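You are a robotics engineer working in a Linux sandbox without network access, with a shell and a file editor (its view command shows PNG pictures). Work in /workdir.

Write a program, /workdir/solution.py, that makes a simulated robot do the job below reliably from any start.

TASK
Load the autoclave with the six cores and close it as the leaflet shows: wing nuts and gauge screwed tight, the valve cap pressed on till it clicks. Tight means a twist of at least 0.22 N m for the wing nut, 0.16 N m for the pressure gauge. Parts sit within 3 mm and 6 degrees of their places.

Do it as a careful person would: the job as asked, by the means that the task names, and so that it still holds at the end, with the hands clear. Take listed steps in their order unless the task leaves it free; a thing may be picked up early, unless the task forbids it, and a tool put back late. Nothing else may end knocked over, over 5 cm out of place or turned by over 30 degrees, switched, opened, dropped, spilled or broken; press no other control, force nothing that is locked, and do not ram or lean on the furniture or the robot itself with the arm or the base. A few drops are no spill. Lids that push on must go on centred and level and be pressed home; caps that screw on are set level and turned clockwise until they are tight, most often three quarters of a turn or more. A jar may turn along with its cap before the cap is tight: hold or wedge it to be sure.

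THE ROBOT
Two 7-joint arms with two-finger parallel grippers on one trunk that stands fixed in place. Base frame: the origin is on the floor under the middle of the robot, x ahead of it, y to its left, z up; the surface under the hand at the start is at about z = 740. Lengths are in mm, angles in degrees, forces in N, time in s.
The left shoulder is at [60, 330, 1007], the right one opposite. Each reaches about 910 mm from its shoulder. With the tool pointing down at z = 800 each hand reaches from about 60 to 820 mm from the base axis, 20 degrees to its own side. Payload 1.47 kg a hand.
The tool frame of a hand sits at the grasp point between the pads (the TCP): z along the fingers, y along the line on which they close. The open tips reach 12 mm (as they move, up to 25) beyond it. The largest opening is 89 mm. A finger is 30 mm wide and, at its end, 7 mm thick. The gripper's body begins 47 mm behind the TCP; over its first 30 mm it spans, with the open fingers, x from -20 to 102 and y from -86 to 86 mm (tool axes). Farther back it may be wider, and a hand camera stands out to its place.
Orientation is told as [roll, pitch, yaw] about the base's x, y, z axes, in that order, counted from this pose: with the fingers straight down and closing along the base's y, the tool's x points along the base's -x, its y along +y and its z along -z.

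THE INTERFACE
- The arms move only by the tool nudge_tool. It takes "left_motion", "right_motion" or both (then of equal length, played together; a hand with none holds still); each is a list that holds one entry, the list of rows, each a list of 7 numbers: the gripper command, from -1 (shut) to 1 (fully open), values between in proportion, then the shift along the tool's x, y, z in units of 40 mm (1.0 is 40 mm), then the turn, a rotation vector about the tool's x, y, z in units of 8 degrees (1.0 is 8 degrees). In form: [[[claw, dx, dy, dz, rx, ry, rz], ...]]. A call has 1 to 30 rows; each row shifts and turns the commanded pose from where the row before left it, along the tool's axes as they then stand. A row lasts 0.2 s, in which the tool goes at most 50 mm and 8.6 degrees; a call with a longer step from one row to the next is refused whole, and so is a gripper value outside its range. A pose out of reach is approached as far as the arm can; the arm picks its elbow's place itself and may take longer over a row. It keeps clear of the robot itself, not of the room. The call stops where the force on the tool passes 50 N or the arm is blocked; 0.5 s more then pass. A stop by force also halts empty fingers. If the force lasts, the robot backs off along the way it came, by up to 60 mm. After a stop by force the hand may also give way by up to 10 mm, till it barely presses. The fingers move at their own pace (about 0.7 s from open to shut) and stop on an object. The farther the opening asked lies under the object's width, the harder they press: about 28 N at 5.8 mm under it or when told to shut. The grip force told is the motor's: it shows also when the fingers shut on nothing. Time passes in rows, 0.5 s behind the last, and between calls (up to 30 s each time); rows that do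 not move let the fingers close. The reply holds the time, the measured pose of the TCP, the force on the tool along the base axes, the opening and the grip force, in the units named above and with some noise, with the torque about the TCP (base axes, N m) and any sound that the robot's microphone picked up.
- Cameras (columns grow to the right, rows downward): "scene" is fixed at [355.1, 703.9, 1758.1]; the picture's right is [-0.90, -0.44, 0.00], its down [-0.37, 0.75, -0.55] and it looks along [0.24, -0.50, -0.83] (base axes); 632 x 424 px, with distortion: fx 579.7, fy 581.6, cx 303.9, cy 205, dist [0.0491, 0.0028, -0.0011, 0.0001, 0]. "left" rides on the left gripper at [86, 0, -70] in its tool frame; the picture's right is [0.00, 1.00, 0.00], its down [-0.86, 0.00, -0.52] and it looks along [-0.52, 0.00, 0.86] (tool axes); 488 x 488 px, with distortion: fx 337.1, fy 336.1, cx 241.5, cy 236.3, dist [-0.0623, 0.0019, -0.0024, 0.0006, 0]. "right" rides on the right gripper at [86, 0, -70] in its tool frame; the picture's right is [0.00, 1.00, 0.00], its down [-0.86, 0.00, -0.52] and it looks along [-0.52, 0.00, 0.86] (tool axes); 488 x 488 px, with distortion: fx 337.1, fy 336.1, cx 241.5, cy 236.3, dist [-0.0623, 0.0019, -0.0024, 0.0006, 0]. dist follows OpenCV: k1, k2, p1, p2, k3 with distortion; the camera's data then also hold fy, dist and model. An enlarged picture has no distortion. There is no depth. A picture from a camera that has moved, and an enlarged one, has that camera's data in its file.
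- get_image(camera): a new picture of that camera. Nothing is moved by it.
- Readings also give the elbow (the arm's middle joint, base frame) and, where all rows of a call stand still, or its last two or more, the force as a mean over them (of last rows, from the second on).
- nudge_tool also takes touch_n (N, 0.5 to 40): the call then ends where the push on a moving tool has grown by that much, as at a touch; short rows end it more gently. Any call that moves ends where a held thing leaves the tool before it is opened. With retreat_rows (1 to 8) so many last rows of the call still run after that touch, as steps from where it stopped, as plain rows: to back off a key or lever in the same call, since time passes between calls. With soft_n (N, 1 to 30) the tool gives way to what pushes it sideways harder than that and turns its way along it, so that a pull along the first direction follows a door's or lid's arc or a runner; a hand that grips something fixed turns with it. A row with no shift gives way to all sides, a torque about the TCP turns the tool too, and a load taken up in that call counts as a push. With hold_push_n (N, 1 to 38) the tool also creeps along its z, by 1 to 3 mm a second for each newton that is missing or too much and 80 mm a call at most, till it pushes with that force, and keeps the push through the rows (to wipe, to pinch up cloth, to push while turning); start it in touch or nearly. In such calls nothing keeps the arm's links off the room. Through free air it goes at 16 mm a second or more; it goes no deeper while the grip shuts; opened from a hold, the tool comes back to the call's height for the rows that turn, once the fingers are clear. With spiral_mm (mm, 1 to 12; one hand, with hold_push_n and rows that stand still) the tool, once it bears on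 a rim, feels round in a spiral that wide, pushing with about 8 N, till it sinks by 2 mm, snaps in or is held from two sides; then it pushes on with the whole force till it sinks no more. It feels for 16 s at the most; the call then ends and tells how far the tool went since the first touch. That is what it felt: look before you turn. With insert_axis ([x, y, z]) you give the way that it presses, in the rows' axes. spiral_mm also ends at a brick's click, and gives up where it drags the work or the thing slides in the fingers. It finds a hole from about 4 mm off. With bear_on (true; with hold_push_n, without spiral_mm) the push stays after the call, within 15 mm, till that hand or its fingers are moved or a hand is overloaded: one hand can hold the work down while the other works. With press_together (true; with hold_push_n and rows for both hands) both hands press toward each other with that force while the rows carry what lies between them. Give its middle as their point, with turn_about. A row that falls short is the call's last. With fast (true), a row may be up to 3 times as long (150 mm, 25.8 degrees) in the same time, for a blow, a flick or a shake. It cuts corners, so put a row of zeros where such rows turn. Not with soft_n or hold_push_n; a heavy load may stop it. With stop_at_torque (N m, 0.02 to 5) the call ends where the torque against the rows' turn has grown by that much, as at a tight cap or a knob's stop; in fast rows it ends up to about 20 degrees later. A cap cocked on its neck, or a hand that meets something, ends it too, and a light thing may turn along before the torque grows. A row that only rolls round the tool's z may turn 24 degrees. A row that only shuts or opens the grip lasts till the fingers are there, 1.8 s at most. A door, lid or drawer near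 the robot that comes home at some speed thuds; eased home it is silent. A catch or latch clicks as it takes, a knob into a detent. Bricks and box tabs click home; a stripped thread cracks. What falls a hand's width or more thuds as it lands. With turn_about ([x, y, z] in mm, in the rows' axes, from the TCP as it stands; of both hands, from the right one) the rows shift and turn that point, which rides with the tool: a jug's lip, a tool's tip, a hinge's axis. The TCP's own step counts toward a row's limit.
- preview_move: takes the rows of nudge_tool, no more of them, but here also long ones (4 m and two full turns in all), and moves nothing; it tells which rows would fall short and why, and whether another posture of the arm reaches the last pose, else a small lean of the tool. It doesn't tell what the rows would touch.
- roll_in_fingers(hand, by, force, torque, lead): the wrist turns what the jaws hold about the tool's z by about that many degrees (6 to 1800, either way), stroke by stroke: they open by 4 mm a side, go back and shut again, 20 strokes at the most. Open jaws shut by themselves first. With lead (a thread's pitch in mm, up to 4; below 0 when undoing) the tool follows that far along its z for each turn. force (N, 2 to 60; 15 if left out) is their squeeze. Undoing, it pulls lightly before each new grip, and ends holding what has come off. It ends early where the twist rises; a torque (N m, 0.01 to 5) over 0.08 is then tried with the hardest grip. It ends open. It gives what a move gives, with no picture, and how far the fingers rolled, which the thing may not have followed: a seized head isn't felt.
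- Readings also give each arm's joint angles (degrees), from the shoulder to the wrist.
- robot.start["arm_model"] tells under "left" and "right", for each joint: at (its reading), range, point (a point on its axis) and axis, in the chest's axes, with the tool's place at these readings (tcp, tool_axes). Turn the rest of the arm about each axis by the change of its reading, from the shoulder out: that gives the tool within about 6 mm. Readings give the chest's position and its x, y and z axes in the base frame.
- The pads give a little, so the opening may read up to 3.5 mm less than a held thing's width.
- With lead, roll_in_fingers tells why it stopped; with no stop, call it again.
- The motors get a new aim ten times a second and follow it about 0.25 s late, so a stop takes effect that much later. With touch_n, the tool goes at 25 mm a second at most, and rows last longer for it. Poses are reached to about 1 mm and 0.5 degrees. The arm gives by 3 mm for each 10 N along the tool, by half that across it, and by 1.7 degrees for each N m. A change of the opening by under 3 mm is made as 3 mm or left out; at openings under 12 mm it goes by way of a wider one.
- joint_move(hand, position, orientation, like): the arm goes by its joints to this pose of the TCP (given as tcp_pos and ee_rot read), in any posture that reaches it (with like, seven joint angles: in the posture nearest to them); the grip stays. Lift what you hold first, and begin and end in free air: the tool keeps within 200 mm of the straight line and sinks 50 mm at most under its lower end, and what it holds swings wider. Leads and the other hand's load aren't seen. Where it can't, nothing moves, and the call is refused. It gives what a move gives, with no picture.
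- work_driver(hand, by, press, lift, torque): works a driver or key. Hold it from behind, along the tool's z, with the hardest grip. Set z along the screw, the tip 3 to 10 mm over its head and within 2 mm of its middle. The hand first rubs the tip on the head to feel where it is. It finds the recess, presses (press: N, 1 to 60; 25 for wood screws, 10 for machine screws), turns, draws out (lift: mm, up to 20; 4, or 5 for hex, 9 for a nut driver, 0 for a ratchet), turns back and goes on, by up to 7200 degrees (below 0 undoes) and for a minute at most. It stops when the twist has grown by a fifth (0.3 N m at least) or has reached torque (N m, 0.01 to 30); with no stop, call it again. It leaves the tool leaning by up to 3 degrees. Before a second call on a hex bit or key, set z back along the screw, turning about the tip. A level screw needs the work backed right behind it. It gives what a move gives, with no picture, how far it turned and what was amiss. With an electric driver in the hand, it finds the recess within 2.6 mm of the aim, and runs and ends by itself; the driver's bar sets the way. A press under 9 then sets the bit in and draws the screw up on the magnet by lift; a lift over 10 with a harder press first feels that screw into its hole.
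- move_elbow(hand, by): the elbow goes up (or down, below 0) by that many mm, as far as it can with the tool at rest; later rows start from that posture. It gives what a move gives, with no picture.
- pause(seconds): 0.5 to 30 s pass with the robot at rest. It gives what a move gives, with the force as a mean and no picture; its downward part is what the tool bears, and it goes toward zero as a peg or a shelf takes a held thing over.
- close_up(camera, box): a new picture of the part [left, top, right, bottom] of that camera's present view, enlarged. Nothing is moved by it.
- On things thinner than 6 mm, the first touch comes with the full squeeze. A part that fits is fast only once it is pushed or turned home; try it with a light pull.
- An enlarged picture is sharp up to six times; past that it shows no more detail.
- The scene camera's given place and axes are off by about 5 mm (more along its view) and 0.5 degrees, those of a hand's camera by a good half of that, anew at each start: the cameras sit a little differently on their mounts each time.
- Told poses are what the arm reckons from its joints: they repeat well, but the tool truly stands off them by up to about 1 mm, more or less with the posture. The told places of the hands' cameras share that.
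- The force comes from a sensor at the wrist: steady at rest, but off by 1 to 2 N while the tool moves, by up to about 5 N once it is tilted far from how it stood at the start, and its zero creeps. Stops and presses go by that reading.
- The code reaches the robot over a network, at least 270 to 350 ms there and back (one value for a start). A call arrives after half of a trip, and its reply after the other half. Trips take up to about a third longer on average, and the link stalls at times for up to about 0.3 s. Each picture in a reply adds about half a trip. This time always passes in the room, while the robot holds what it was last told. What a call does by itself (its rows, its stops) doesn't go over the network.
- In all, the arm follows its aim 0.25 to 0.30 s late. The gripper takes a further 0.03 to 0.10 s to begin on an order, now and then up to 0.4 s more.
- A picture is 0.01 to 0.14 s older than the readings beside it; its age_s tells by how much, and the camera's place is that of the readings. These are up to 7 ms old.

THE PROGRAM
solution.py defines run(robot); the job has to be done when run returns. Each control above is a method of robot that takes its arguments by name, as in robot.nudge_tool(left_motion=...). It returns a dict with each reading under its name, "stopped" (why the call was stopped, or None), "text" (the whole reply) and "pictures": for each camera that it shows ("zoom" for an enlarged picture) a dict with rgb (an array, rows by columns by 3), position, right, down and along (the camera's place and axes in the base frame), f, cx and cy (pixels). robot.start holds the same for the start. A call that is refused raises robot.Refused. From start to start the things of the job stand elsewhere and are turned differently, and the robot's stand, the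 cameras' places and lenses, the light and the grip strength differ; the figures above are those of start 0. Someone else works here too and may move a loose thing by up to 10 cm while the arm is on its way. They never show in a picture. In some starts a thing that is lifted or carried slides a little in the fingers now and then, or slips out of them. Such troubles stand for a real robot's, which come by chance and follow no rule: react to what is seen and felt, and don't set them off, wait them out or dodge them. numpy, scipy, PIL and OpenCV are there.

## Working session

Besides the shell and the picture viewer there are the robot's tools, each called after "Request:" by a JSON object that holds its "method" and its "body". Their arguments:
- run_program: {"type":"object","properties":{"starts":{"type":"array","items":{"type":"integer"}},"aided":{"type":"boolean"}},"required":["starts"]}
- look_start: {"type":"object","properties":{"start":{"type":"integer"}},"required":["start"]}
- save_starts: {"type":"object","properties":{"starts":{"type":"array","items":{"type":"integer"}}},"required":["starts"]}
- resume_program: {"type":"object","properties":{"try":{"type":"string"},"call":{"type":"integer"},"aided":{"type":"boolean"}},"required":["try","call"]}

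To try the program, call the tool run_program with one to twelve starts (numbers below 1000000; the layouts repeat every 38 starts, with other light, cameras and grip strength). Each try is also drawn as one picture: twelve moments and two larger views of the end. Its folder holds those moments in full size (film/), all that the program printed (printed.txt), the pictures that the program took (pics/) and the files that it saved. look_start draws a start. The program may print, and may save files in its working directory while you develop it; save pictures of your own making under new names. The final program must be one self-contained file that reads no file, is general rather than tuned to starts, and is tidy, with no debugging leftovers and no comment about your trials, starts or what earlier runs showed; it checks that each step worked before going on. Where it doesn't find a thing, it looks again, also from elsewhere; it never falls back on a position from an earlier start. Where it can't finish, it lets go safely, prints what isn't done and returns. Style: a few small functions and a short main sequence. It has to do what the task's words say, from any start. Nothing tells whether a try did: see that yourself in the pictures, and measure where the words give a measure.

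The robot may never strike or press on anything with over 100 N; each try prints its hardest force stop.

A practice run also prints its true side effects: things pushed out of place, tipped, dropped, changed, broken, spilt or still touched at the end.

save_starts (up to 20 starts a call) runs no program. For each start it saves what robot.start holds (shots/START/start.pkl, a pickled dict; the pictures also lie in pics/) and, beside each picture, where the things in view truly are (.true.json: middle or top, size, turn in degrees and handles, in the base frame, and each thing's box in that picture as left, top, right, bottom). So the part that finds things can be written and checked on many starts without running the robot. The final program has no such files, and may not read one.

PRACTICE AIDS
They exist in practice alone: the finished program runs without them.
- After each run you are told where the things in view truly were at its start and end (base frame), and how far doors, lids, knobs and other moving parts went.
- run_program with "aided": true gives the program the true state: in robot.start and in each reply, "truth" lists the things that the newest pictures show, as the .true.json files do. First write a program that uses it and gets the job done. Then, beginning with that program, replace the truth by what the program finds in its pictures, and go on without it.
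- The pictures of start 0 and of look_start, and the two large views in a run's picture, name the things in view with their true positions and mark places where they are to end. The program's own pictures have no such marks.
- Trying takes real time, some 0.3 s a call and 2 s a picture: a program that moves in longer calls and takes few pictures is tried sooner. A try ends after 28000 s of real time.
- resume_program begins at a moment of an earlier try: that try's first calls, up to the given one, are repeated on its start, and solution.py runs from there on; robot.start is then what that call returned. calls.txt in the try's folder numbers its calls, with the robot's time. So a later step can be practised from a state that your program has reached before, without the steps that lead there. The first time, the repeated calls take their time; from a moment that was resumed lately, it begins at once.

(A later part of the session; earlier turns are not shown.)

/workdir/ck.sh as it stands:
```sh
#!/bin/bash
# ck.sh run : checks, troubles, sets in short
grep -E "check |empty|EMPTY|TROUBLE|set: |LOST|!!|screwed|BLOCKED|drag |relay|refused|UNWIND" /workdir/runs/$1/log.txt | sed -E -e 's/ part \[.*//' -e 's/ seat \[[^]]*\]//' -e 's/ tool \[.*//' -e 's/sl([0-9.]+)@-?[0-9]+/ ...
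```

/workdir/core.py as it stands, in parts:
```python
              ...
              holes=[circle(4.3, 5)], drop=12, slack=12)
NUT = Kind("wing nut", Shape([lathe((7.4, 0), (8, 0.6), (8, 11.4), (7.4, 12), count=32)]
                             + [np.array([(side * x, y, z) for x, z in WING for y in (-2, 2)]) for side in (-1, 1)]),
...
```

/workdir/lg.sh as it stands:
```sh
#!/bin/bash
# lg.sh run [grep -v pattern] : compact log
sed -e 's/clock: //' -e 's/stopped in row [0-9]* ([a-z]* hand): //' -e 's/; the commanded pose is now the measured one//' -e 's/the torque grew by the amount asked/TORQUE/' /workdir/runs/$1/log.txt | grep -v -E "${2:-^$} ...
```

```bash
cd /workdir; ./lg.sh 038_start3 'off|miss \[|firm|pot |steer|twist|stroke|empty|level|ELBOW|check' 250 | awk '$1>=722 && $1<=1060' | sed -e 's/ err \[[^]]*\]//' -e 's/ T \[[^]]*\]//' -e 's/wing nut/nut/'
```

```text
 724 inspect nut [461.74  85.09 748.  ] score 0.81 [453.0 92.8 748.0 sl90.0@-45 hx45.0]
 727   fit [454.6 94.1 747.0 sl89.8@-51 hx38.6] 0.87
 727 plan nut right cost 0.0 of 116 relay [510.0 175.0 748.0 sl90.0@121 hx-149.0] tool [468.5 76.6 766.7 sl179.8@-51 hx128.6] in part [0.0 -19.6 22.4 sl90.0@90 hx-67.3]
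 732   hover [455.1 94.4 747.3 sl90.1@-52 hx38.4] 0.76
 737   shut right [469.2 76.7 767.5 sl179.6@-37 hx128.5] w 38.0 F [0.13 0.95 0.6 ] 1317.1
 741   in hand [22.8 -0.1 20.1 sl89.8@180 hx-90.1] -> [23.2 -0.7 20.1 sl89.7@180 hx-90.2] 0.71
 744   set: rise -3.0 gap -0.2 part [509.5 175.5 747.8 sl90.0@161 hx70.8] goal [510.0 175.0 748.0 sl90.0@161 hx71.0] right [487.5 182.5 768.0 sl179.7@142 hx-19.4] w 38.0 F [0.3 0.9 0. ] 1338.5 TOUCH
 753 inspect nut [499.65 178.56 748.  ] score 0.76 [511.2 177.7 748.0 sl90.0@165 hx-105.0]
 756   fit [510.9 175.9 747.2 sl90.5@161 hx-109.6] 0.91
 756 plan nut left cost 0.15 of 30 relay [510.0 175.0 748.0 sl90.0@121 hx-149.0] tool [502.2 184.8 769.6 sl162.6@-108 hx-109.6] in part [-1.4 -23.1 11.0 sl90.0@90 hx180.0]
 759   hover [510.9 176.3 747.1 sl90.2@161 hx-109.5] 0.8
 763   shut left [502.3 185.8 769.4 sl162.4@-108 hx-109.7] w 22.0 F [-0.1   0.03 -0.25] 1375.7
 765    !! the held thing left the tool
 765 BLOCKED [ 22.6   7.4  -3.8 126.7   1.4  46.2 -91.6] left [499.6 178.6 860.9 sl179.5@-131 hx-109.3] w 0.0 F [-0.1  0.1 -0.3] 1379.1 the held thing left the tool
 766 TROUBLE the hand's move was cut short
 780 inspect nut [499.6 178.4 861. ] score 0 False
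 783 inspect nut [409.33   0.53 748.  ] score 0.8 [417.1 6.3 748.0 sl90.0@-135 hx-45.0]
 786   fit [415.9 8.2 747.1 sl89.7@-129 hx-38.6] 0.87
 786 plan nut left cost 1.52 of 161 direct tool [404.7 -5.8 769.4 sl145.3@51 hx51.4] in part [-0.0 -22.2 18.1 sl125.0@90 hx-90.0]
 789   hover [415.6 7.0 747.0 sl89.9@-128 hx-38.4] 0.85
 795   shut left [404.5 -7.3 768.4 sl145.6@52 hx51.2] w 38.0 F [ 0.12 -0.24  0.3 ] 1436.2
 799   in hand [2.8 -0.2 27.9 sl124.7@180 hx-90.2] -> [4.3 -0.1 27.9 sl124.6@179 hx-90.6] 0.89
 802   set: rise -3.0 gap 5.7 part [644.6 55.0 871.8 sl0.3@-39 hx-150.3] goal [644.8 55.2 866.2 sl0.1@75 hx-150.2] left [634.4 72.7 891.3 sl124.9@-60 hx118.9] w 38.0 F [-0.4  0.1 -0.6] 1449.5 TOUCH
 805   in hand [4.3 -0.1 27.9 sl124.6@179 hx-90.6] -> [3.6 -0.4 28.0 sl120.9@179 hx-93.4] 0.88
 809   set: rise -3.0 gap 6.6 part [645.8 54.7 873.0 sl0.1@88 hx-150.4] goal [645.0 54.8 866.4 sl0.1@60 hx-150.2] left [636.4 74.9 890.4 sl120.8@-64 hx113.1] w 38.0 F [-1.  -0.3  0.4] 1457.5 TOUCH
 812   in hand [3.6 -0.4 28.0 sl120.9@179 hx-93.4] -> [3.5 0.1 28.0 sl120.9@179 hx-90.3] 0.8
 816   set: rise -3.0 gap 0.5 part [644.8 55.3 866.9 sl0.1@35 hx-150.2] goal [645.1 54.6 866.5 sl0.1@30 hx-150.5] left [633.4 74.4 884.3 sl120.9@-59 hx119.5] w 38.0 F [ 2.6  0.3 -0.5] 1465.7 TOUCH
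 868   screwed nut False [46.4 46.8 19.2 sl0.0@0 hx91.2] to go 60
 877 EMPTY True
 881 inspect nut [ 371.74 -296.91  748.  ] score 0.8 [384.3 -297.7 748.0 sl90.0@165 hx-105.0]
 885   fit [384.2 -299.7 748.5 sl90.1@159 hx-110.7] 0.85
 885 drag nut 6.74 right [384.9 -297.5 784.0 sl135.0@180 hx-0.0] [-13.02 -73.86   0.  ]
 889   on it right [384.7 -297.1 783.6 sl135.2@180 hx0.1] w 0.0 F [0.2 1.1 1.2] 1648.6 TOUCH
 890    !! heard: thud, thud
 890   dragged right [371.8 -370.9 772.6 sl135.1@180 hx0.0] w 0.0 F [0.3 1.4 0.6] 1652.5 heard: thud, thud
 890 TROUBLE the nut lies where no hand can take it
 904 inspect nut [ 371.8 -370.9  772.6] score 0 False
 907 inspect nut [ 371.74 -296.91  748.  ] score 0 False
 912 inspect nut [495.33  30.53 748.  ] score 0.77 [486.6 21.8 748.0 sl90.0@45 hx135.0]
 916   fit [485.2 22.1 748.4 sl90.5@42 hx131.5] 0.92
 916 drag nut 5.31 left [493.0 27.2 784.4 sl155.0@20 hx-160.0] [-57.45  48.21   0.  ]
 921   on it left [493.5 26.8 783.3 sl155.0@20 hx-159.8] w 0.0 F [ 0.1 -0.3  0.6] 1723.5 TOUCH
 922   dragged left [437.8 72.6 768.4 sl154.7@19 hx-159.5] w 0.0 F [ 2.9 -2.5  5.6] 1727.4
 922 TROUBLE the nut lies where no hand can take it
 936 inspect nut [437.8  72.6 768.4] score 0.75 [481.1 33.9 748.0 sl90.0@45 hx135.0]
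 939 inspect nut [488.8  41.6 748. ] score 0.83 [482.1 33.9 748.0 sl90.0@45 hx135.0]
 940 UNWIND [-77.4 -13.5 120.7 134.8 -35.7  27.   91.8] (array([[ 44.96,   7.44,  -0.52, 132.91, -52.04,  34.54, 102.74]]), array([25.07]))
 945   fit [479.9 35.2 747.6 sl90.8@37 hx127.4] 0.83
 945 drag nut 3.81 right [484.7 38.8 779.4 sl180.0@0 hx140.0] [-57.45 -48.21   0.  ]
 952   on it right [485.0 39.3 780.0 sl179.5@140 hx140.1] w 0.0 F [0.1 1.5 1.4] 1800.0 TOUCH
 953   dragged right [429.9 -6.9 764.8 sl179.4@69 hx140.1] w 0.0 F [2.  3.4 5.8] 1803.9
 953 TROUBLE the nut lies where no hand can take it
 967 inspect nut [429.9  -6.9 764.8] score 0.68 [478.4 28.6 748.0 sl90.0@30 hx120.0]
 972 inspect nut [487.9  34.1 748. ] score 0.78 [480.2 23.4 748.0 sl90.0@45 hx135.0]
 976   fit [478.2 24.6 747.8 sl90.5@39 hx128.7] 0.93
 976 drag nut 3.86 left [482.9 28.4 779.7 sl180.0@0 hx-160.0] [-57.45  48.21   0.  ]
 981   on it left [483.8 28.6 779.7 sl179.9@110 hx-160.0] w 0.0 F [ 0.1 -0.3  0.7] 1869.7 TOUCH
 982   dragged left [428.3 75.1 779.4 sl179.3@-14 hx-159.9] w 0.0 F [ 2.2 -1.8  6.4] 1873.6
 982 TROUBLE the nut lies where no hand can take it
 997 inspect nut [428.3  75.1 779.4] score 0.8 [429.6 65.4 748.0 sl90.0@45 hx135.0]
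1000   fit [427.0 66.6 746.8 sl90.6@39 hx129.1] 0.89
1000 plan nut right cost 0.21 of 32 relay [435.0 55.0 748.0 sl90.0@104 hx-166.2] tool [432.3 77.9 769.6 sl162.8@-53 hx-50.9] in part [1.5 -23.5 10.9 sl90.0@90 hx0.0]
1005   hover [427.0 67.7 746.6 sl90.1@39 hx128.7] 0.79
1010   shut right [432.3 79.4 769.4 sl163.2@-53 hx-51.2] w 22.0 F [-0.38  1.3   1.08] 1932.0
1014   in hand [-1.0 11.3 23.6 sl90.0@-90 hx-0.3] -> [-1.9 10.8 23.2 sl89.8@-90 hx0.2] 0.94
1018   set: rise -3.0 gap -0.7 part [436.2 55.1 747.3 sl89.8@104 hx13.7] goal [435.0 55.0 748.0 sl90.0@104 hx13.8] right [435.3 65.9 770.6 sl179.3@40 hx13.9] w 22.0 F [0.  1.2 0.9] 1952.0 TOUCH
1027 inspect nut [432.39  65.64 748.  ] score 0.8 [436.2 54.1 748.0 sl90.0@105 hx-165.0]
1030   fit [435.4 53.1 747.3 sl91.9@105 hx-164.7] 0.77
1030 plan nut left cost 0.43 of 36 relay [435.0 25.0 748.0 sl90.0@101 hx-169.1] tool [430.6 63.8 768.1 sl173.7@-3 hx-165.1] in part [4.0 -20.8 10.9 sl90.0@100 hx-170.0]
1033   hover [436.0 53.1 747.2 sl91.4@104 hx-165.2] 0.73
1038   shut left [431.1 64.1 768.3 sl173.7@-3 hx-165.0] w 22.0 F [-0.18 -0.16  0.21] 1992.0
1042   in hand [0.2 -11.2 21.5 sl90.1@90 hx-179.9] -> [-0.1 -11.8 21.6 sl90.7@90 hx179.8] 0.87
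1045   set: rise -1.4 gap -0.9 part [434.7 22.5 747.1 sl90.1@141 hx51.3] goal [435.0 25.0 748.0 sl90.0@141 hx50.9] left [427.6 32.9 768.2 sl169.9@-124 hx-129.0] w 22.0 F [0.  0.1 0.2] 2010.3 TOUCH
1052 inspect nut [426.5   31.91 748.  ] score 0.77 [434.2 22.2 748.0 sl90.0@135 hx-135.0]
1055   fit [436.0 23.9 747.6 sl90.9@142 hx-128.7] 0.89
1055 plan nut left cost 0.5 of 30 relay [435.0 40.0 748.0 sl90.0@102 hx-167.7] tool [432.3 37.4 768.1 sl172.5@-122 hx51.4] in part [1.8 -22.2 11.0 sl90.0@80 hx-10.0]
1058   hover [435.9 23.4 747.4 sl90.3@141 hx-129.2] 0.94
```

```bash
cd /workdir; ./ck.sh 038_start4 | cut -c1-110 | head -100
```

```text
83 check carrier [1.3 -0.7 -75.7 sl0.0 hx13.5] 0.1 e0 EMPTY=True
104 set -3.0/0.0
116 check carrier [1.4 -1.0 -80.2 sl0.1 hx-0.2] 0.95 e0
124 check core [29.3 -1.1 -78.6 sl0.0 hx-4.3] 0.6 e0.9 EMPTY=True
152 set 11.7/6.3
165 check core [29.5 -2.2 -76.7 sl0.0 hx1.0] 0.88 e0.59
173 check core [-7.4 27.0 -83.2 sl23.8 hx0.3] 0.64 e0.87 EMPTY=True
202 set 12.3/6.7
216 check core [-11.8 22.4 -76.1 sl0.2 hx-2.4] 0.93 e0.41
245 set 12.0/5.0
257 check core [-13.4 -25.9 -76.0 sl0.1 hx-3.7] 0.96 e0.44
265 check shelf [1.3 -1.1 -79.5 sl0.1 hx-0.2] 0.85 e0 EMPTY=True
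271 UNWIND [-36.9 -8.3 86.8 139.6 -37.8 30.9 93. ] (array([[ 51.16, -0.1 , -0.37, 138.4 , -49.09, 36.19, 100.7
296 set -3.0/-0.0
308 check shelf [1.4 -0.7 -45.5 sl0.2 hx-0.8] 0.93 e0
316 check core [29.3 -1.1 -51.5 sl0.0 hx1.9] 0.52 e0.84 EMPTY=True
339 set -2.5/1.4
352 check core [28.5 -1.0 -42.3 sl0.1 hx1.4] 0.8 e0.46
377 set 11.9/1.2
389 check core [-11.2 22.8 -41.9 sl0.1 hx2.2] 0.91 e0.34
411 set -3.0/-0.0
424 check core [-12.8 -25.9 -42.0 sl0.0 hx-3.6] 0.86 e0.42
432 check seal [1.6 -0.7 -8.8 sl10.3 hx-2.3] 0.4 e0 EMPTY=True
453 set 2.4/2.6
465 check seal [-0.8 -0.0 0.5 sl0.2 hx1.5] 0.78 e0
473 check lid [0.4 -0.8 -3.2 sl0.0 hx-92.3] 0.29 e0 EMPTY=True
495 set -3.0/-0.1
507 check lid [0.6 0.6 7.5 sl0.4 hx-89.9] 0.76 e0
515 check washer [46.8 47.3 15.4 sl24.0 hx0.9] 0.46 e0 EMPTY=False
540 set 5.4/4.1
553 check washer [46.5 46.1 13.6 sl0.1 hx-1.6] 0.79 e0
561 check washer [-45.9 47.0 15.1 sl26.5 hx0.9] 0.39 e0 EMPTY=True
589 set 4.8/3.8
603 check washer [-47.0 46.0 14.5 sl0.3 hx1.0] 0.71 e0
633 set 6.1/5.5
645 check washer [-47.3 -46.6 14.2 sl0.4 hx-0.4] 0.66 e0
654 check washer [47.2 -46.1 12.9 sl11.8 hx0.4] 0.47 e0 EMPTY=False
682 set 6.3/5.9
695 check washer [46.1 -46.8 14.0 sl0.1 hx-0.5] 0.77 e0
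703 check wing nut [51.2 46.2 24.5 sl0.1 hx136.0] 0.25 e0 EMPTY=True
725 set -3.0/0.7
737 check wing nut [46.6 46.9 27.3 sl0.3 hx25.1] 0.66 e0
779 screwed wing nut False [46.6 46.9 19.2 sl0.0 hx85.1] to go 60
781 BLOCKED [ 32.9 77.2 2.1 -3.6 1.8 104.3 -41.4] right [629.9 57.2 948.2 sl175.8 hx75.2] err [0. 0. 0.] w 88.
781 TROUBLE the hand's move was cut short
792 check wing nut [-46.4 49.3 25.6 sl0.1 hx14.6] 0.25 e0
821 set -3.0/6.4 -3.0/5.1 -3.0/0.0
844 UNWIND [-57.1 -7.5 102.8 123.4 -45.9 30.8 98.4] (array([[ 48.51, 2.11, -0.43, 122.22, -55.42, 36.08, 104.1
849 check wing nut [-47.0 46.7 27.5 sl0.1 hx22.7] 0.82 e0
891 screwed wing nut False [-47.0 46.7 19.2 sl0.0 hx82.7] to go 60
898 plan wing nut right cost 0.0 of 73 relay [525.0 -470.0 748.0 sl90.0 hx-146.8]
914 set -2.5/0.2
924 plan wing nut right cost 0.16 of 22 relay [525.0 -455.0 748.0 sl90.0 hx-145.1]
939 set -3.0/-0.3
949 plan wing nut right cost 0.14 of 22 relay [525.0 -455.0 748.0 sl90.0 hx-145.1]
964 set -3.0/-0.1
974 plan wing nut right cost 0.14 of 22 relay [525.0 -455.0 748.0 sl90.0 hx-145.1]
991 set -3.0/-0.3
1001 plan wing nut right cost 0.14 of 20 relay [525.0 -455.0 748.0 sl90.0 hx-145.1]
1016 set -3.0/-0.0
1026 plan wing nut right cost 0.14 of 20 relay [525.0 -455.0 748.0 sl90.0 hx-145.1]
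1041 set -3.0/-0.3
1051 plan wing nut right cost 0.08 of 22 relay [525.0 -455.0 748.0 sl90.0 hx-145.1]
1068 set -3.0/-0.1
1072 TROUBLE the wing nut does not go into its place
1083 check wing nut [-49.3 -48.7 25.2 sl0.0 hx13.9] 0.24 e0
1089 plan wing nut right cost 0.19 of 22 relay [525.0 -470.0 748.0 sl90.0 hx-146.8]
1105 set -3.0/-0.4
1115 plan wing nut right cost 0.37 of 22 relay [525.0 -455.0 748.0 sl90.0 hx-145.1]
1130 set -3.0/-0.2
1141 plan wing nut right cost 0.33 of 24 relay [525.0 -440.0 748.0 sl90.0 hx-143.3]
1156 set -3.0/-0.0
1166 plan wing nut right cost 0.4 of 22 relay [525.0 -440.0 748.0 sl90.0 hx-143.3]
1182 set -3.0/0.3
1192 plan wing nut right cost 0.38 of 22 relay [525.0 -455.0 748.0 sl90.0 hx-145.1]
1208 set -3.0/-0.3
1217 UNWIND [-81.1 -14.8 77.5 143.8 -29. 27.5 87.3] (array([[ -2.57, -2.55, -0.34, 141.42, -50.36, 36.42, 102.
1222 plan wing nut right cost 0.3 of 24 relay [525.0 -455.0 748.0 sl90.0 hx-145.1]
1237 set -3.0/-0.6
1247 plan wing nut right cost 0.35 of 20 relay [525.0 -455.0 748.0 sl90.0 hx-145.1]
1263 set -3.0/-0.5
1267 TROUBLE the wing nut does not go into its place
1279 check wing nut [-48.1 -43.9 18.7 sl15.2 hx11.6] 0.29 e0
1285 plan wing nut right cost 0.5 of 22 relay [525.0 -440.0 748.0 sl90.0 hx-143.3]
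1301 set -3.0/-0.3
1311 plan wing nut right cost 0.27 of 22 relay [525.0 -455.0 748.0 sl90.0 hx-145.1]
1327 set -3.0/-0.0
1335 UNWIND [-78. -11.4 74.2 143.4 -35.1 29. 91.7] (array([[ -2.75, -2.61, -0.34, 141.58, -50.54, 36.17, 102.3
1340 plan wing nut right cost 0.31 of 22 relay [525.0 -455.0 748.0 sl90.0 hx-145.1]
1355 set -3.0/0.3
1365 plan wing nut right cost 0.47 of 22 relay [525.0 -470.0 748.0 sl90.0 hx-146.8]
1379 set -3.0/-0.7
1389 plan wing nut right cost 0.49 of 20 relay [525.0 -440.0 748.0 sl90.0 hx-143.3]
1404 set -3.0/-0.2
1414 plan wing nut right cost 0.2 of 20 relay [525.0 -440.0 748.0 sl90.0 hx-143.3]
1430 set -3.0/0.4
1440 plan wing nut right cost 0.32 of 20 relay [525.0 -455.0 748.0 sl90.0 hx-145.1]
1456 set -3.0/-0.2
1460 TROUBLE the wing nut does not go into its place
```

```bash
cd /workdir; ./lg.sh 038_start4 'off|miss \[|firm|pot |steer|twist|empty|level|check' 420 | awk '($1>=738 && $1<=783)' | sed -e 's/ err \[[^]]*\]//' -e 's/wing nut/nut/' | awk 'NR<5 || NR>11'; ls runs/038_start3/*.pkl runs/038_start4/*.pkl | xargs -n1 basename | tr '\n' ' '; grep -h "fit \[.* 74[678]" runs/03[38]_start*/log.txt | grep sl[89] | wc -l; sed -n 778,783p runs/038_start4/calls.txt | cut -c1-300
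```

```text
 743   stroke 82 z 26.22 right [644.6 57.1 905.8 sl179.9@-147 hx-56.7] w 4.4 F [-2.7 -0.2  0.5] T [-0.09  0.04  0.02] 1386.6
 746   stroke 180 z 25.59 right [644.3 57.4 905.2 sl179.6@157 hx-56.4] w 4.4 F [-1.5  2.2  0.5] T [-0.03 -0.03  0.  ] 1395.9
 749   stroke 180 z 24.97 right [644.3 57.4 904.6 sl179.8@123 hx-56.7] w 4.4 F [-3.2  0.   1.2] T [-0.02  0.11  0.02] 1404.7
 752   stroke 180 z 24.34 right [644.2 57.2 903.6 sl179.7@123 hx-56.7] w 4.4 F [-2.9  0.3  0.8] T [-0.07  0.12  0.02] 1413.7
 776   stroke 180 z 19.34 right [643.9 57.9 899.0 sl179.7@105 hx-56.5] w 4.4 F [-1.1  2.9  0.4] T [-0.08 -0.02  0.02] 1486.5
 779   stroke 38 z 19.21 right [644.6 56.4 899.1 sl179.9@130 hx85.4] w 4.4 F [-2.7 -0.4  0.9] T [-0.04  0.03  0.02] 1493.1
 779   screwed nut False [46.6 46.9 19.2 sl0.0@0 hx85.1] to go 60
 781 BLOCKED [ 32.9  77.2   2.1  -3.6   1.8 104.3 -41.4] right [629.9 57.2 948.2 sl175.8@95 hx75.2] w 88.9 F [-0.1  0.3  0.5] T [-0.04 -0.04 -0.02] 1497.3 right hand out of reach, approached as far as the arm can: row 3 (row 3: joint 4 at its end (1 is at the shoulder); short by 6.0 mm and 4.0 degrees)
 781 TROUBLE the hand's move was cut short
bench117.pkl bench171.pkl bench224.pkl bench260.pkl bench305.pkl bench347.pkl bench387.pkl bench422.pkl bench468.pkl bench510.pkl bench571.pkl bench622.pkl bench661.pkl bench713.pkl bench829.pkl bench116.pkl bench165.pkl bench216.pkl bench257.pkl bench308.pkl bench352.pkl bench389.pkl bench424.pkl bench465.pkl bench507.pkl bench553.pkl bench603.pkl bench645.pkl bench695.pkl bench737.pkl bench849.pkl 65
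778 1491.4 s nudge_tool
779 1493.1 s nudge_tool
780 1495.6 s nudge_tool
781 1497.3 s nudge_tool
782 1498.3 s nudge_tool
783 1500.2 s nudge_tool
```

```bash
cd /workdir && ls && wc -l src/*.py && cat src/a_head.py src/b_arm.py src/c_view.py
```

```text
__pycache__
ck.sh
core.py
dv.py
dvo.py
e1.py
e2.py
e3.py
e4.py
e5.py
ed.py
lg.sh
m1.py
m10.py
m11.py
m12.py
m2.py
m3.py
m4.py
m5.py
m6.py
m7.py
m8.py
m9.py
mk.sh
mont.py
pics
runs
rz.py
shots
solution.py
src
src_bak5
src_run033
st.py
start0
sv.py
t1.py
t2.py
t3.py
t4.py
t5.py
t6.py
t7.py
t8.py
t9.py
truth.py
v
vis.py
    76 src/a_head.py
   135 src/b_arm.py
    88 src/c_view.py
   148 src/d_fit.py
   117 src/e_parts.py
   118 src/f_room.py
   147 src/g_find.py
   285 src/h_handle.py
   189 src/i_steps.py
    21 src/x1.py
    19 src/x2.py
    19 src/x3.py
    21 src/x4.py
    23 src/x5.py
    10 src/x6.py
    32 src/x7.py
    59 src/x_base.py
    39 src/x_dev.py
    45 src/x_exp.py
    13 src/y1.py
    14 src/y10.py
    46 src/y11.py
    18 src/y12.py
    11 src/y2.py
    20 src/y3.py
    40 src/y4.py
    51 src/y5.py
    51 src/y6.py
     9 src/y7.py
    13 src/y8.py
     9 src/y9.py
  1886 total
"""Loads the bench autoclave and closes it, in the order of its leaflet."""
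from collections import namedtuple
from itertools import product

import cv2
import numpy as np
from scipy.spatial import ConvexHull
from scipy.spatial.transform import Rotation

UP = np.array([0.0, 0.0, 1.0])
TABLE = 740.0


class Trouble(Exception):
    """A step went wrong in a way that another attempt may mend."""


class Lost(Exception):
    """The job can't be finished."""


# ---------------------------------------------------------------- poses (4 x 4 matrices, mm and degrees)

def turn(vector):
    return Rotation.from_rotvec(np.asarray(vector, float), degrees=True).as_matrix()


def pose(at=(0, 0, 0), axes=np.eye(3)):
    matrix = np.eye(4)
    matrix[:3, :3], matrix[:3, 3] = axes, at
    return matrix


def spin(degrees):
    return pose(axes=turn([0, 0, degrees]))


def raised(frame, by):
    return pose([0, 0, by]) @ frame


def inverse(frame):
    return pose(-frame[:3, :3].T @ frame[:3, 3], frame[:3, :3].T)


def apply(frame, points):
    return np.asarray(points, float) @ frame[:3, :3].T + frame[:3, 3]


def heading(vector):
    return np.degrees(np.arctan2(vector[1], vector[0]))


def polar(radius, degrees, z=0.0):
    angle = np.radians(degrees)
    return np.stack(np.broadcast_arrays(radius * np.cos(angle), radius * np.sin(angle), z), -1)


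def wrap(degrees, period=360):
    return (degrees + period / 2) % period - period / 2


def slant(frame):
    """Angle between the frame's z axis and the upright."""
    return np.degrees(np.arccos(np.clip(frame[2, 2], -1, 1)))


def apart(a, b):
    """Distance in plan between two frames."""
    return np.linalg.norm(a[:2, 3] - b[:2, 3])


def pointing(yaw, tilt=0.0):
    """Tool axes with the fingers down; a positive tilt lifts the camera's side."""
    return turn([0, 0, yaw]) @ turn([0, tilt, 0]) @ np.diag([-1.0, 1.0, -1.0])


# ---------------------------------------------------------------- arms

def tip_reach(width):
    """How far the finger tips stand beyond the TCP at this opening."""
    return np.sqrt(55 ** 2 - ((width - 17) / 2) ** 2) - 30.4


class Arm:
    def __init__(self, robot, name):
        self.robot, self.name = robot, name
        self.model = {key: np.array(value, float) for key, value in robot.start["arm_model"][name].items()}
        self.chest = np.array(robot.start["chest position"])
        self.shoulder = self.chest + self.model["point"][0]
        self.opening, self.mount, self.tint, self.heard = 89.0, np.eye(4), None, ""
        self.read(robot.start)
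        self.aim = self.pose

    def read(self, reply):
        angles = Rotation.from_euler("xyz", reply[self.name + "_ee_rot"], degrees=True)
        self.pose = pose(reply[self.name + "_tcp_pos"], angles.as_matrix() @ pointing(0))
        self.width = reply[self.name + "_gripper_width"]
        self.force = np.array(reply.get(self.name + "_mean force", reply[self.name + "_force"]))
        self.torque = np.array(reply[self.name + "_torque"])
        self.joints = np.array(reply[self.name + "_joint angles"])
        self.stopped, self.text = reply["stopped"], reply["text"]
        self.heard += " ".join(line for line in self.text.splitlines() if line.startswith("heard"))

    def forward(self, joints):
        """Joint axes, joint places, tool axes and TCP for a batch of postures."""
        m, count = self.model, len(joints)
        rot, shift, axes, points = np.tile(np.eye(3), (count, 1, 1)), np.tile(self.chest, (count, 1)), [], []
        for j in range(7):
            axes.append(rot @ m["axis"][j])
            points.append(rot @ m["point"][j] + shift)
            rot = rot @ turn(np.outer(joints[:, j] - m["at"][j], m["axis"][j]))
            shift = points[-1] - rot @ m["point"][j]
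        return np.stack(axes, 1), np.stack(points, 1), rot @ m["tool_axes"].T, rot @ m["tcp"] + shift

    def solve(self, frames, seed=None):
        """Elbow-up postures for a batch of tool poses, and how comfortable they are (below 0: out of reach)."""
        frames = np.reshape(frames, (-1, 4, 4))
        side, (low, high) = np.sign(self.model["axis"][0, 2]), self.model["range"].T
        bearing = heading((frames[:, :3, 3] - 200 * frames[:, :3, 2] - self.shoulder).T)
        yaw = heading(frames[:, :3, 1].T) - 90
        joints = np.tile([0.0, 20, 0, 100, 0, 60, 0], (len(frames), 1))
        joints[:, 0], joints[:, 6] = side * bearing, side * wrap(180 - yaw + bearing)
        if seed is not None:
            joints[:] = seed
        weight = np.array([1, 1, 0.15, 1, 1, 1, 1.0])
        for _ in range(30):
            axes, points, rot, tcp = self.forward(joints)
            miss = np.hstack([frames[:, :3, 3] - tcp,
                              300 * Rotation.from_matrix(frames[:, :3, :3] @ rot.transpose(0, 2, 1)).as_rotvec()])
            jac = np.concatenate([np.cross(axes, tcp[:, None] - points), 300 * axes], 2) * weight[:, None]
            step = jac @ np.linalg.solve(jac.transpose(0, 2, 1) @ jac + 60 * np.eye(6), miss[..., None])
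            step = np.degrees(step[..., 0]) * weight
            joints = np.clip(joints + step / np.maximum(1, np.abs(step).max(1, keepdims=True) / 20), low, high)
        ease = np.column_stack([np.minimum(joints - low, high - joints) - [15, 10, 15, 5, 30, 10, 25],
                                2.5 * (joints[:, 3] - 32), 60 - np.abs(joints[:, 2]), 2 * (joints[:, 5] - 22)]).min(1)
        return joints, np.where(np.linalg.norm(miss, axis=1) < 1.5, ease, -99)

    def travel(self, frame):
        """A free move by the joints, high over everything; tells whether there was a way."""
        if self.aim[2, 3] < 990:
            self.move(raised(self.aim, 1010 - self.aim[2, 3]))
        angles = Rotation.from_matrix(frame[:3, :3] @ pointing(0)).as_euler("xyz", degrees=True)
        try:
            self.read(self.robot.joint_move(hand=self.name, position=frame[:3, 3].tolist(), orientation=angles.tolist(),
                                            like=self.solve(frame)[0][0].tolist()))
        except self.robot.Refused as refusal:  #D
            log("refused", desc(frame), self.joints, refusal)  #D
            return False  #D
        except self.robot.Refused:
            return False
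        self.aim = self.pose if self.stopped else frame
        return not self.stopped

    def unwind(self):
        """Brings the arm back to an elbow-up posture, if it has left that."""
        if abs(self.joints[2]) > 50:
            before = self.joints  #D
            self.read(self.robot.move_elbow(hand=self.name, by=200))
            log("ELBOW", before, self.joints, self.pose[:3, 3] - self.aim[:3, 3], self.stopped)  #D
            self.aim = self.pose
        if np.abs(self.joints - self.solve(self.pose)[0][0]).max() > 75:
            log("UNWIND", self.joints, self.solve(self.pose))  #D
            self.park()

    def arc(self, goal):
        """Poses from here to the goal round the shoulder, such that the wrist never winds past its stop."""
        ends = []
        for frame in (self.aim, goal):
            offset = frame[:3, 3] - self.shoulder
            yaw = heading(frame[:3, 1]) - 90
            lean = Rotation.from_matrix(pointing(yaw).T @ frame[:3, :3]).as_rotvec(degrees=True)
            wrist = (yaw - heading(offset - 200 * frame[:3, 2])) % 360
            ends.append([np.hypot(*offset[:2]), heading(offset), offset[2], heading(offset - 200 * frame[:3, 2]) + wrist, *lean])
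        change = np.subtract(ends[1], ends[0])
        count = max(np.linalg.norm(goal[:3, 3] - self.aim[:3, 3]) / 30, np.linalg.norm(change[3:]) / 7.5)
        return np.array([pose(self.shoulder + polar(*row[:3]), pointing(row[3]) @ turn(row[4:]))
                         for row in np.linspace(*ends, int(count) + 2)])

    def move(self, *frames, step=40, twist=8, rest=0, **options):
        """Straight moves through the given poses; tells whether something stopped them."""
        rows = []
        for frame in frames:
            change = Rotation.from_matrix(self.aim[:3, :3].T @ frame[:3, :3]).as_rotvec(degrees=True)
            way = self.aim[:3, :3].T @ (frame[:3, 3] - self.aim[:3, 3])
            count = max(1, int(np.ceil(max(np.linalg.norm(way) / step, np.linalg.norm(change) / twist))))
            rows += [[*(turn(-change * i / count) @ way / count / 40), *(change / count / 8)] for i in range(count)]
            self.aim = frame
        rows = [[float(x) for x in (self.opening / 44.5 - 1, *row)] for row in rows + [np.zeros(6)] * rest]
        for first in range(0, len(rows), 30):
            self.read(self.robot.nudge_tool(**{self.name + "_motion": [rows[first:first + 30]]}, **options))
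            if self.stopped:
                break
        cut = bool(self.stopped) or "out of reach" in self.text and np.abs(self.pose - self.aim).max() > 4
        if cut:
            self.aim = self.pose
        return cut

    def park(self):
        """Takes the hand out to its own side, by way of another place if there is no straight way."""
        side = np.sign(self.shoulder[1])
        home = pose([330, 480 * side, 1020], pointing(180 + 30 * side))
        for x, yaw in ((450, 180), (450, 100), (450, 260), (600, 180)):
            if self.travel(home):
                return
            self.travel(pose([x, 330 * side, 1100], pointing(yaw)))
        self.move(*self.arc(home))

    def grip(self, opening):
        self.opening = float(np.clip(opening, 0, 89))
        self.move(rest=1)


# ---------------------------------------------------------------- pictures

CAMERA = pose([86, 0, -70], np.array([[0, 1, 0], [-0.857, 0, -0.515], [-0.515, 0, 0.857]]).T)
GREY, BRASS, RED, BARE, WOOD = range(5)


def ramp(values, low, high):
    return np.clip((values - low) / (high - low), 0, 1)


def fill(image, corners, value):
    """Paints the convex hull of the corners, which are given as row and column."""
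    cv2.fillConvexPoly(image, cv2.convexHull(np.round(16 * corners[:, 1::-1]).astype(np.int32)), float(value), shift=4)


def disc(radius):
    return cv2.getStructuringElement(cv2.MORPH_ELLIPSE, (2 * int(radius) + 1,) * 2)


class View:
    """An undistorted picture from a hand's camera, with the things that may hide others in it."""

    def __init__(self, picture, arm, blockers=()):
        u, _, v = np.linalg.svd(np.column_stack([picture["right"], picture["down"], picture["along"]]))
        self.arm, self.told = arm, pose(picture["position"], u @ v)
        self.focal, self.centre = picture["f"], np.array([picture["cx"], picture["cy"]])
        self.rgb = cv2.GaussianBlur(picture["rgb"].astype(np.float32), (0, 0), 0.8)
        self.blockers = [(fingers(arm.width), arm.pose), *blockers]
        self.colours = self.sort_colours()

    @property
    def camera(self):
        return self.told @ self.arm.mount

    def rebase(self, frame):
        """From now on the view is reckoned in the axes of this frame."""
        self.told = inverse(frame) @ self.told
        self.blockers = [(shape, inverse(frame) @ where) for shape, where in self.blockers]

    def scale(self, point):
        """Pixels to the mm at this point."""
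        return self.focal / max(20, apply(inverse(self.camera), point)[2])

    def project(self, points):
        local = apply(inverse(self.camera), points)
        return self.centre + self.focal * local[..., :2] / np.maximum(local[..., 2:], 1)

    def sort_colours(self):
        """How surely each pixel is grey, brass, red, bare bench or wood. The blue bench gives the colour cast."""
        red, green, blue = np.log(self.rgb + 8).transpose(2, 0, 1)
        hues = np.dstack([red - blue, green - (red + blue) / 2])
        if self.arm.tint is None:
            self.arm.tint = np.median(hues[hues[..., 0] <= np.percentile(hues[..., 0], 50)], axis=0)
        warmth, yellow = (hues - self.arm.tint).transpose(2, 0, 1)
        bare, warm = ramp(warmth, 0.21, 0.13), ramp(warmth, 0.42, 0.56)
        brass, red = warm * ramp(yellow, 0.045, 0.085), warm * ramp(yellow, -0.06, -0.14)
        shown = np.ones(warmth.shape, np.float32)
        for shape, frame in self.blockers:
            for solid in shape.solids:
                fill(shown, self.project(apply(frame, solid))[:, ::-1], 0)
        return np.dstack([1 - bare - warm, brass, red, bare, warm - brass - red]) * cv2.erode(shown, disc(4))[..., None]

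    def plan(self, colour, corner, size, cell=1):
        """A colour as it lies on a level grid whose rows run along x from the corner."""
        steps = self.camera[:3, :3].T @ np.column_stack([[0, cell, 0], [cell, 0, 0], corner - self.camera[:3, 3]])
        lens = np.array([[self.focal, 0, self.centre[0]], [0, self.focal, self.centre[1]], [0, 0, 1]])
        return cv2.warpPerspective(self.colours[..., colour].astype(np.float32), lens @ steps, size[::-1],
                                   flags=cv2.INTER_LINEAR | cv2.WARP_INVERSE_MAP)


def snap(arm, point=None, radius=None, blockers=()):
    """A picture from the hand's camera, enlarged round a point if one is given."""
    box = [0, 0, 488, 488]
    if radius:
        x, y, depth = apply(inverse(arm.pose @ CAMERA @ arm.mount), point)
        half = np.clip(337 * radius / depth, 41, 243)
        u, v = np.clip([241.5 + 337 * x / depth, 236.3 + 337 * y / depth], half, 487 - half)
        box = [int(edge) for edge in (u - half, v - half, u + half, v + half)]
    return View(arm.robot.close_up(camera=arm.name, box=box)["pictures"]["zoom"], arm, blockers)


def viewpoint(arm, point, distance, wrist, tilt, lean=0):
    """The tool pose that centres the point in the camera, leaning away from the shoulder by so many degrees."""
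    bearing = heading(point - arm.shoulder)
    axes = turn(polar(lean, bearing - 90)) @ pointing(bearing + wrist, tilt)
    return pose(point - axes @ apply(CAMERA, [0, 0, distance]), axes)
```

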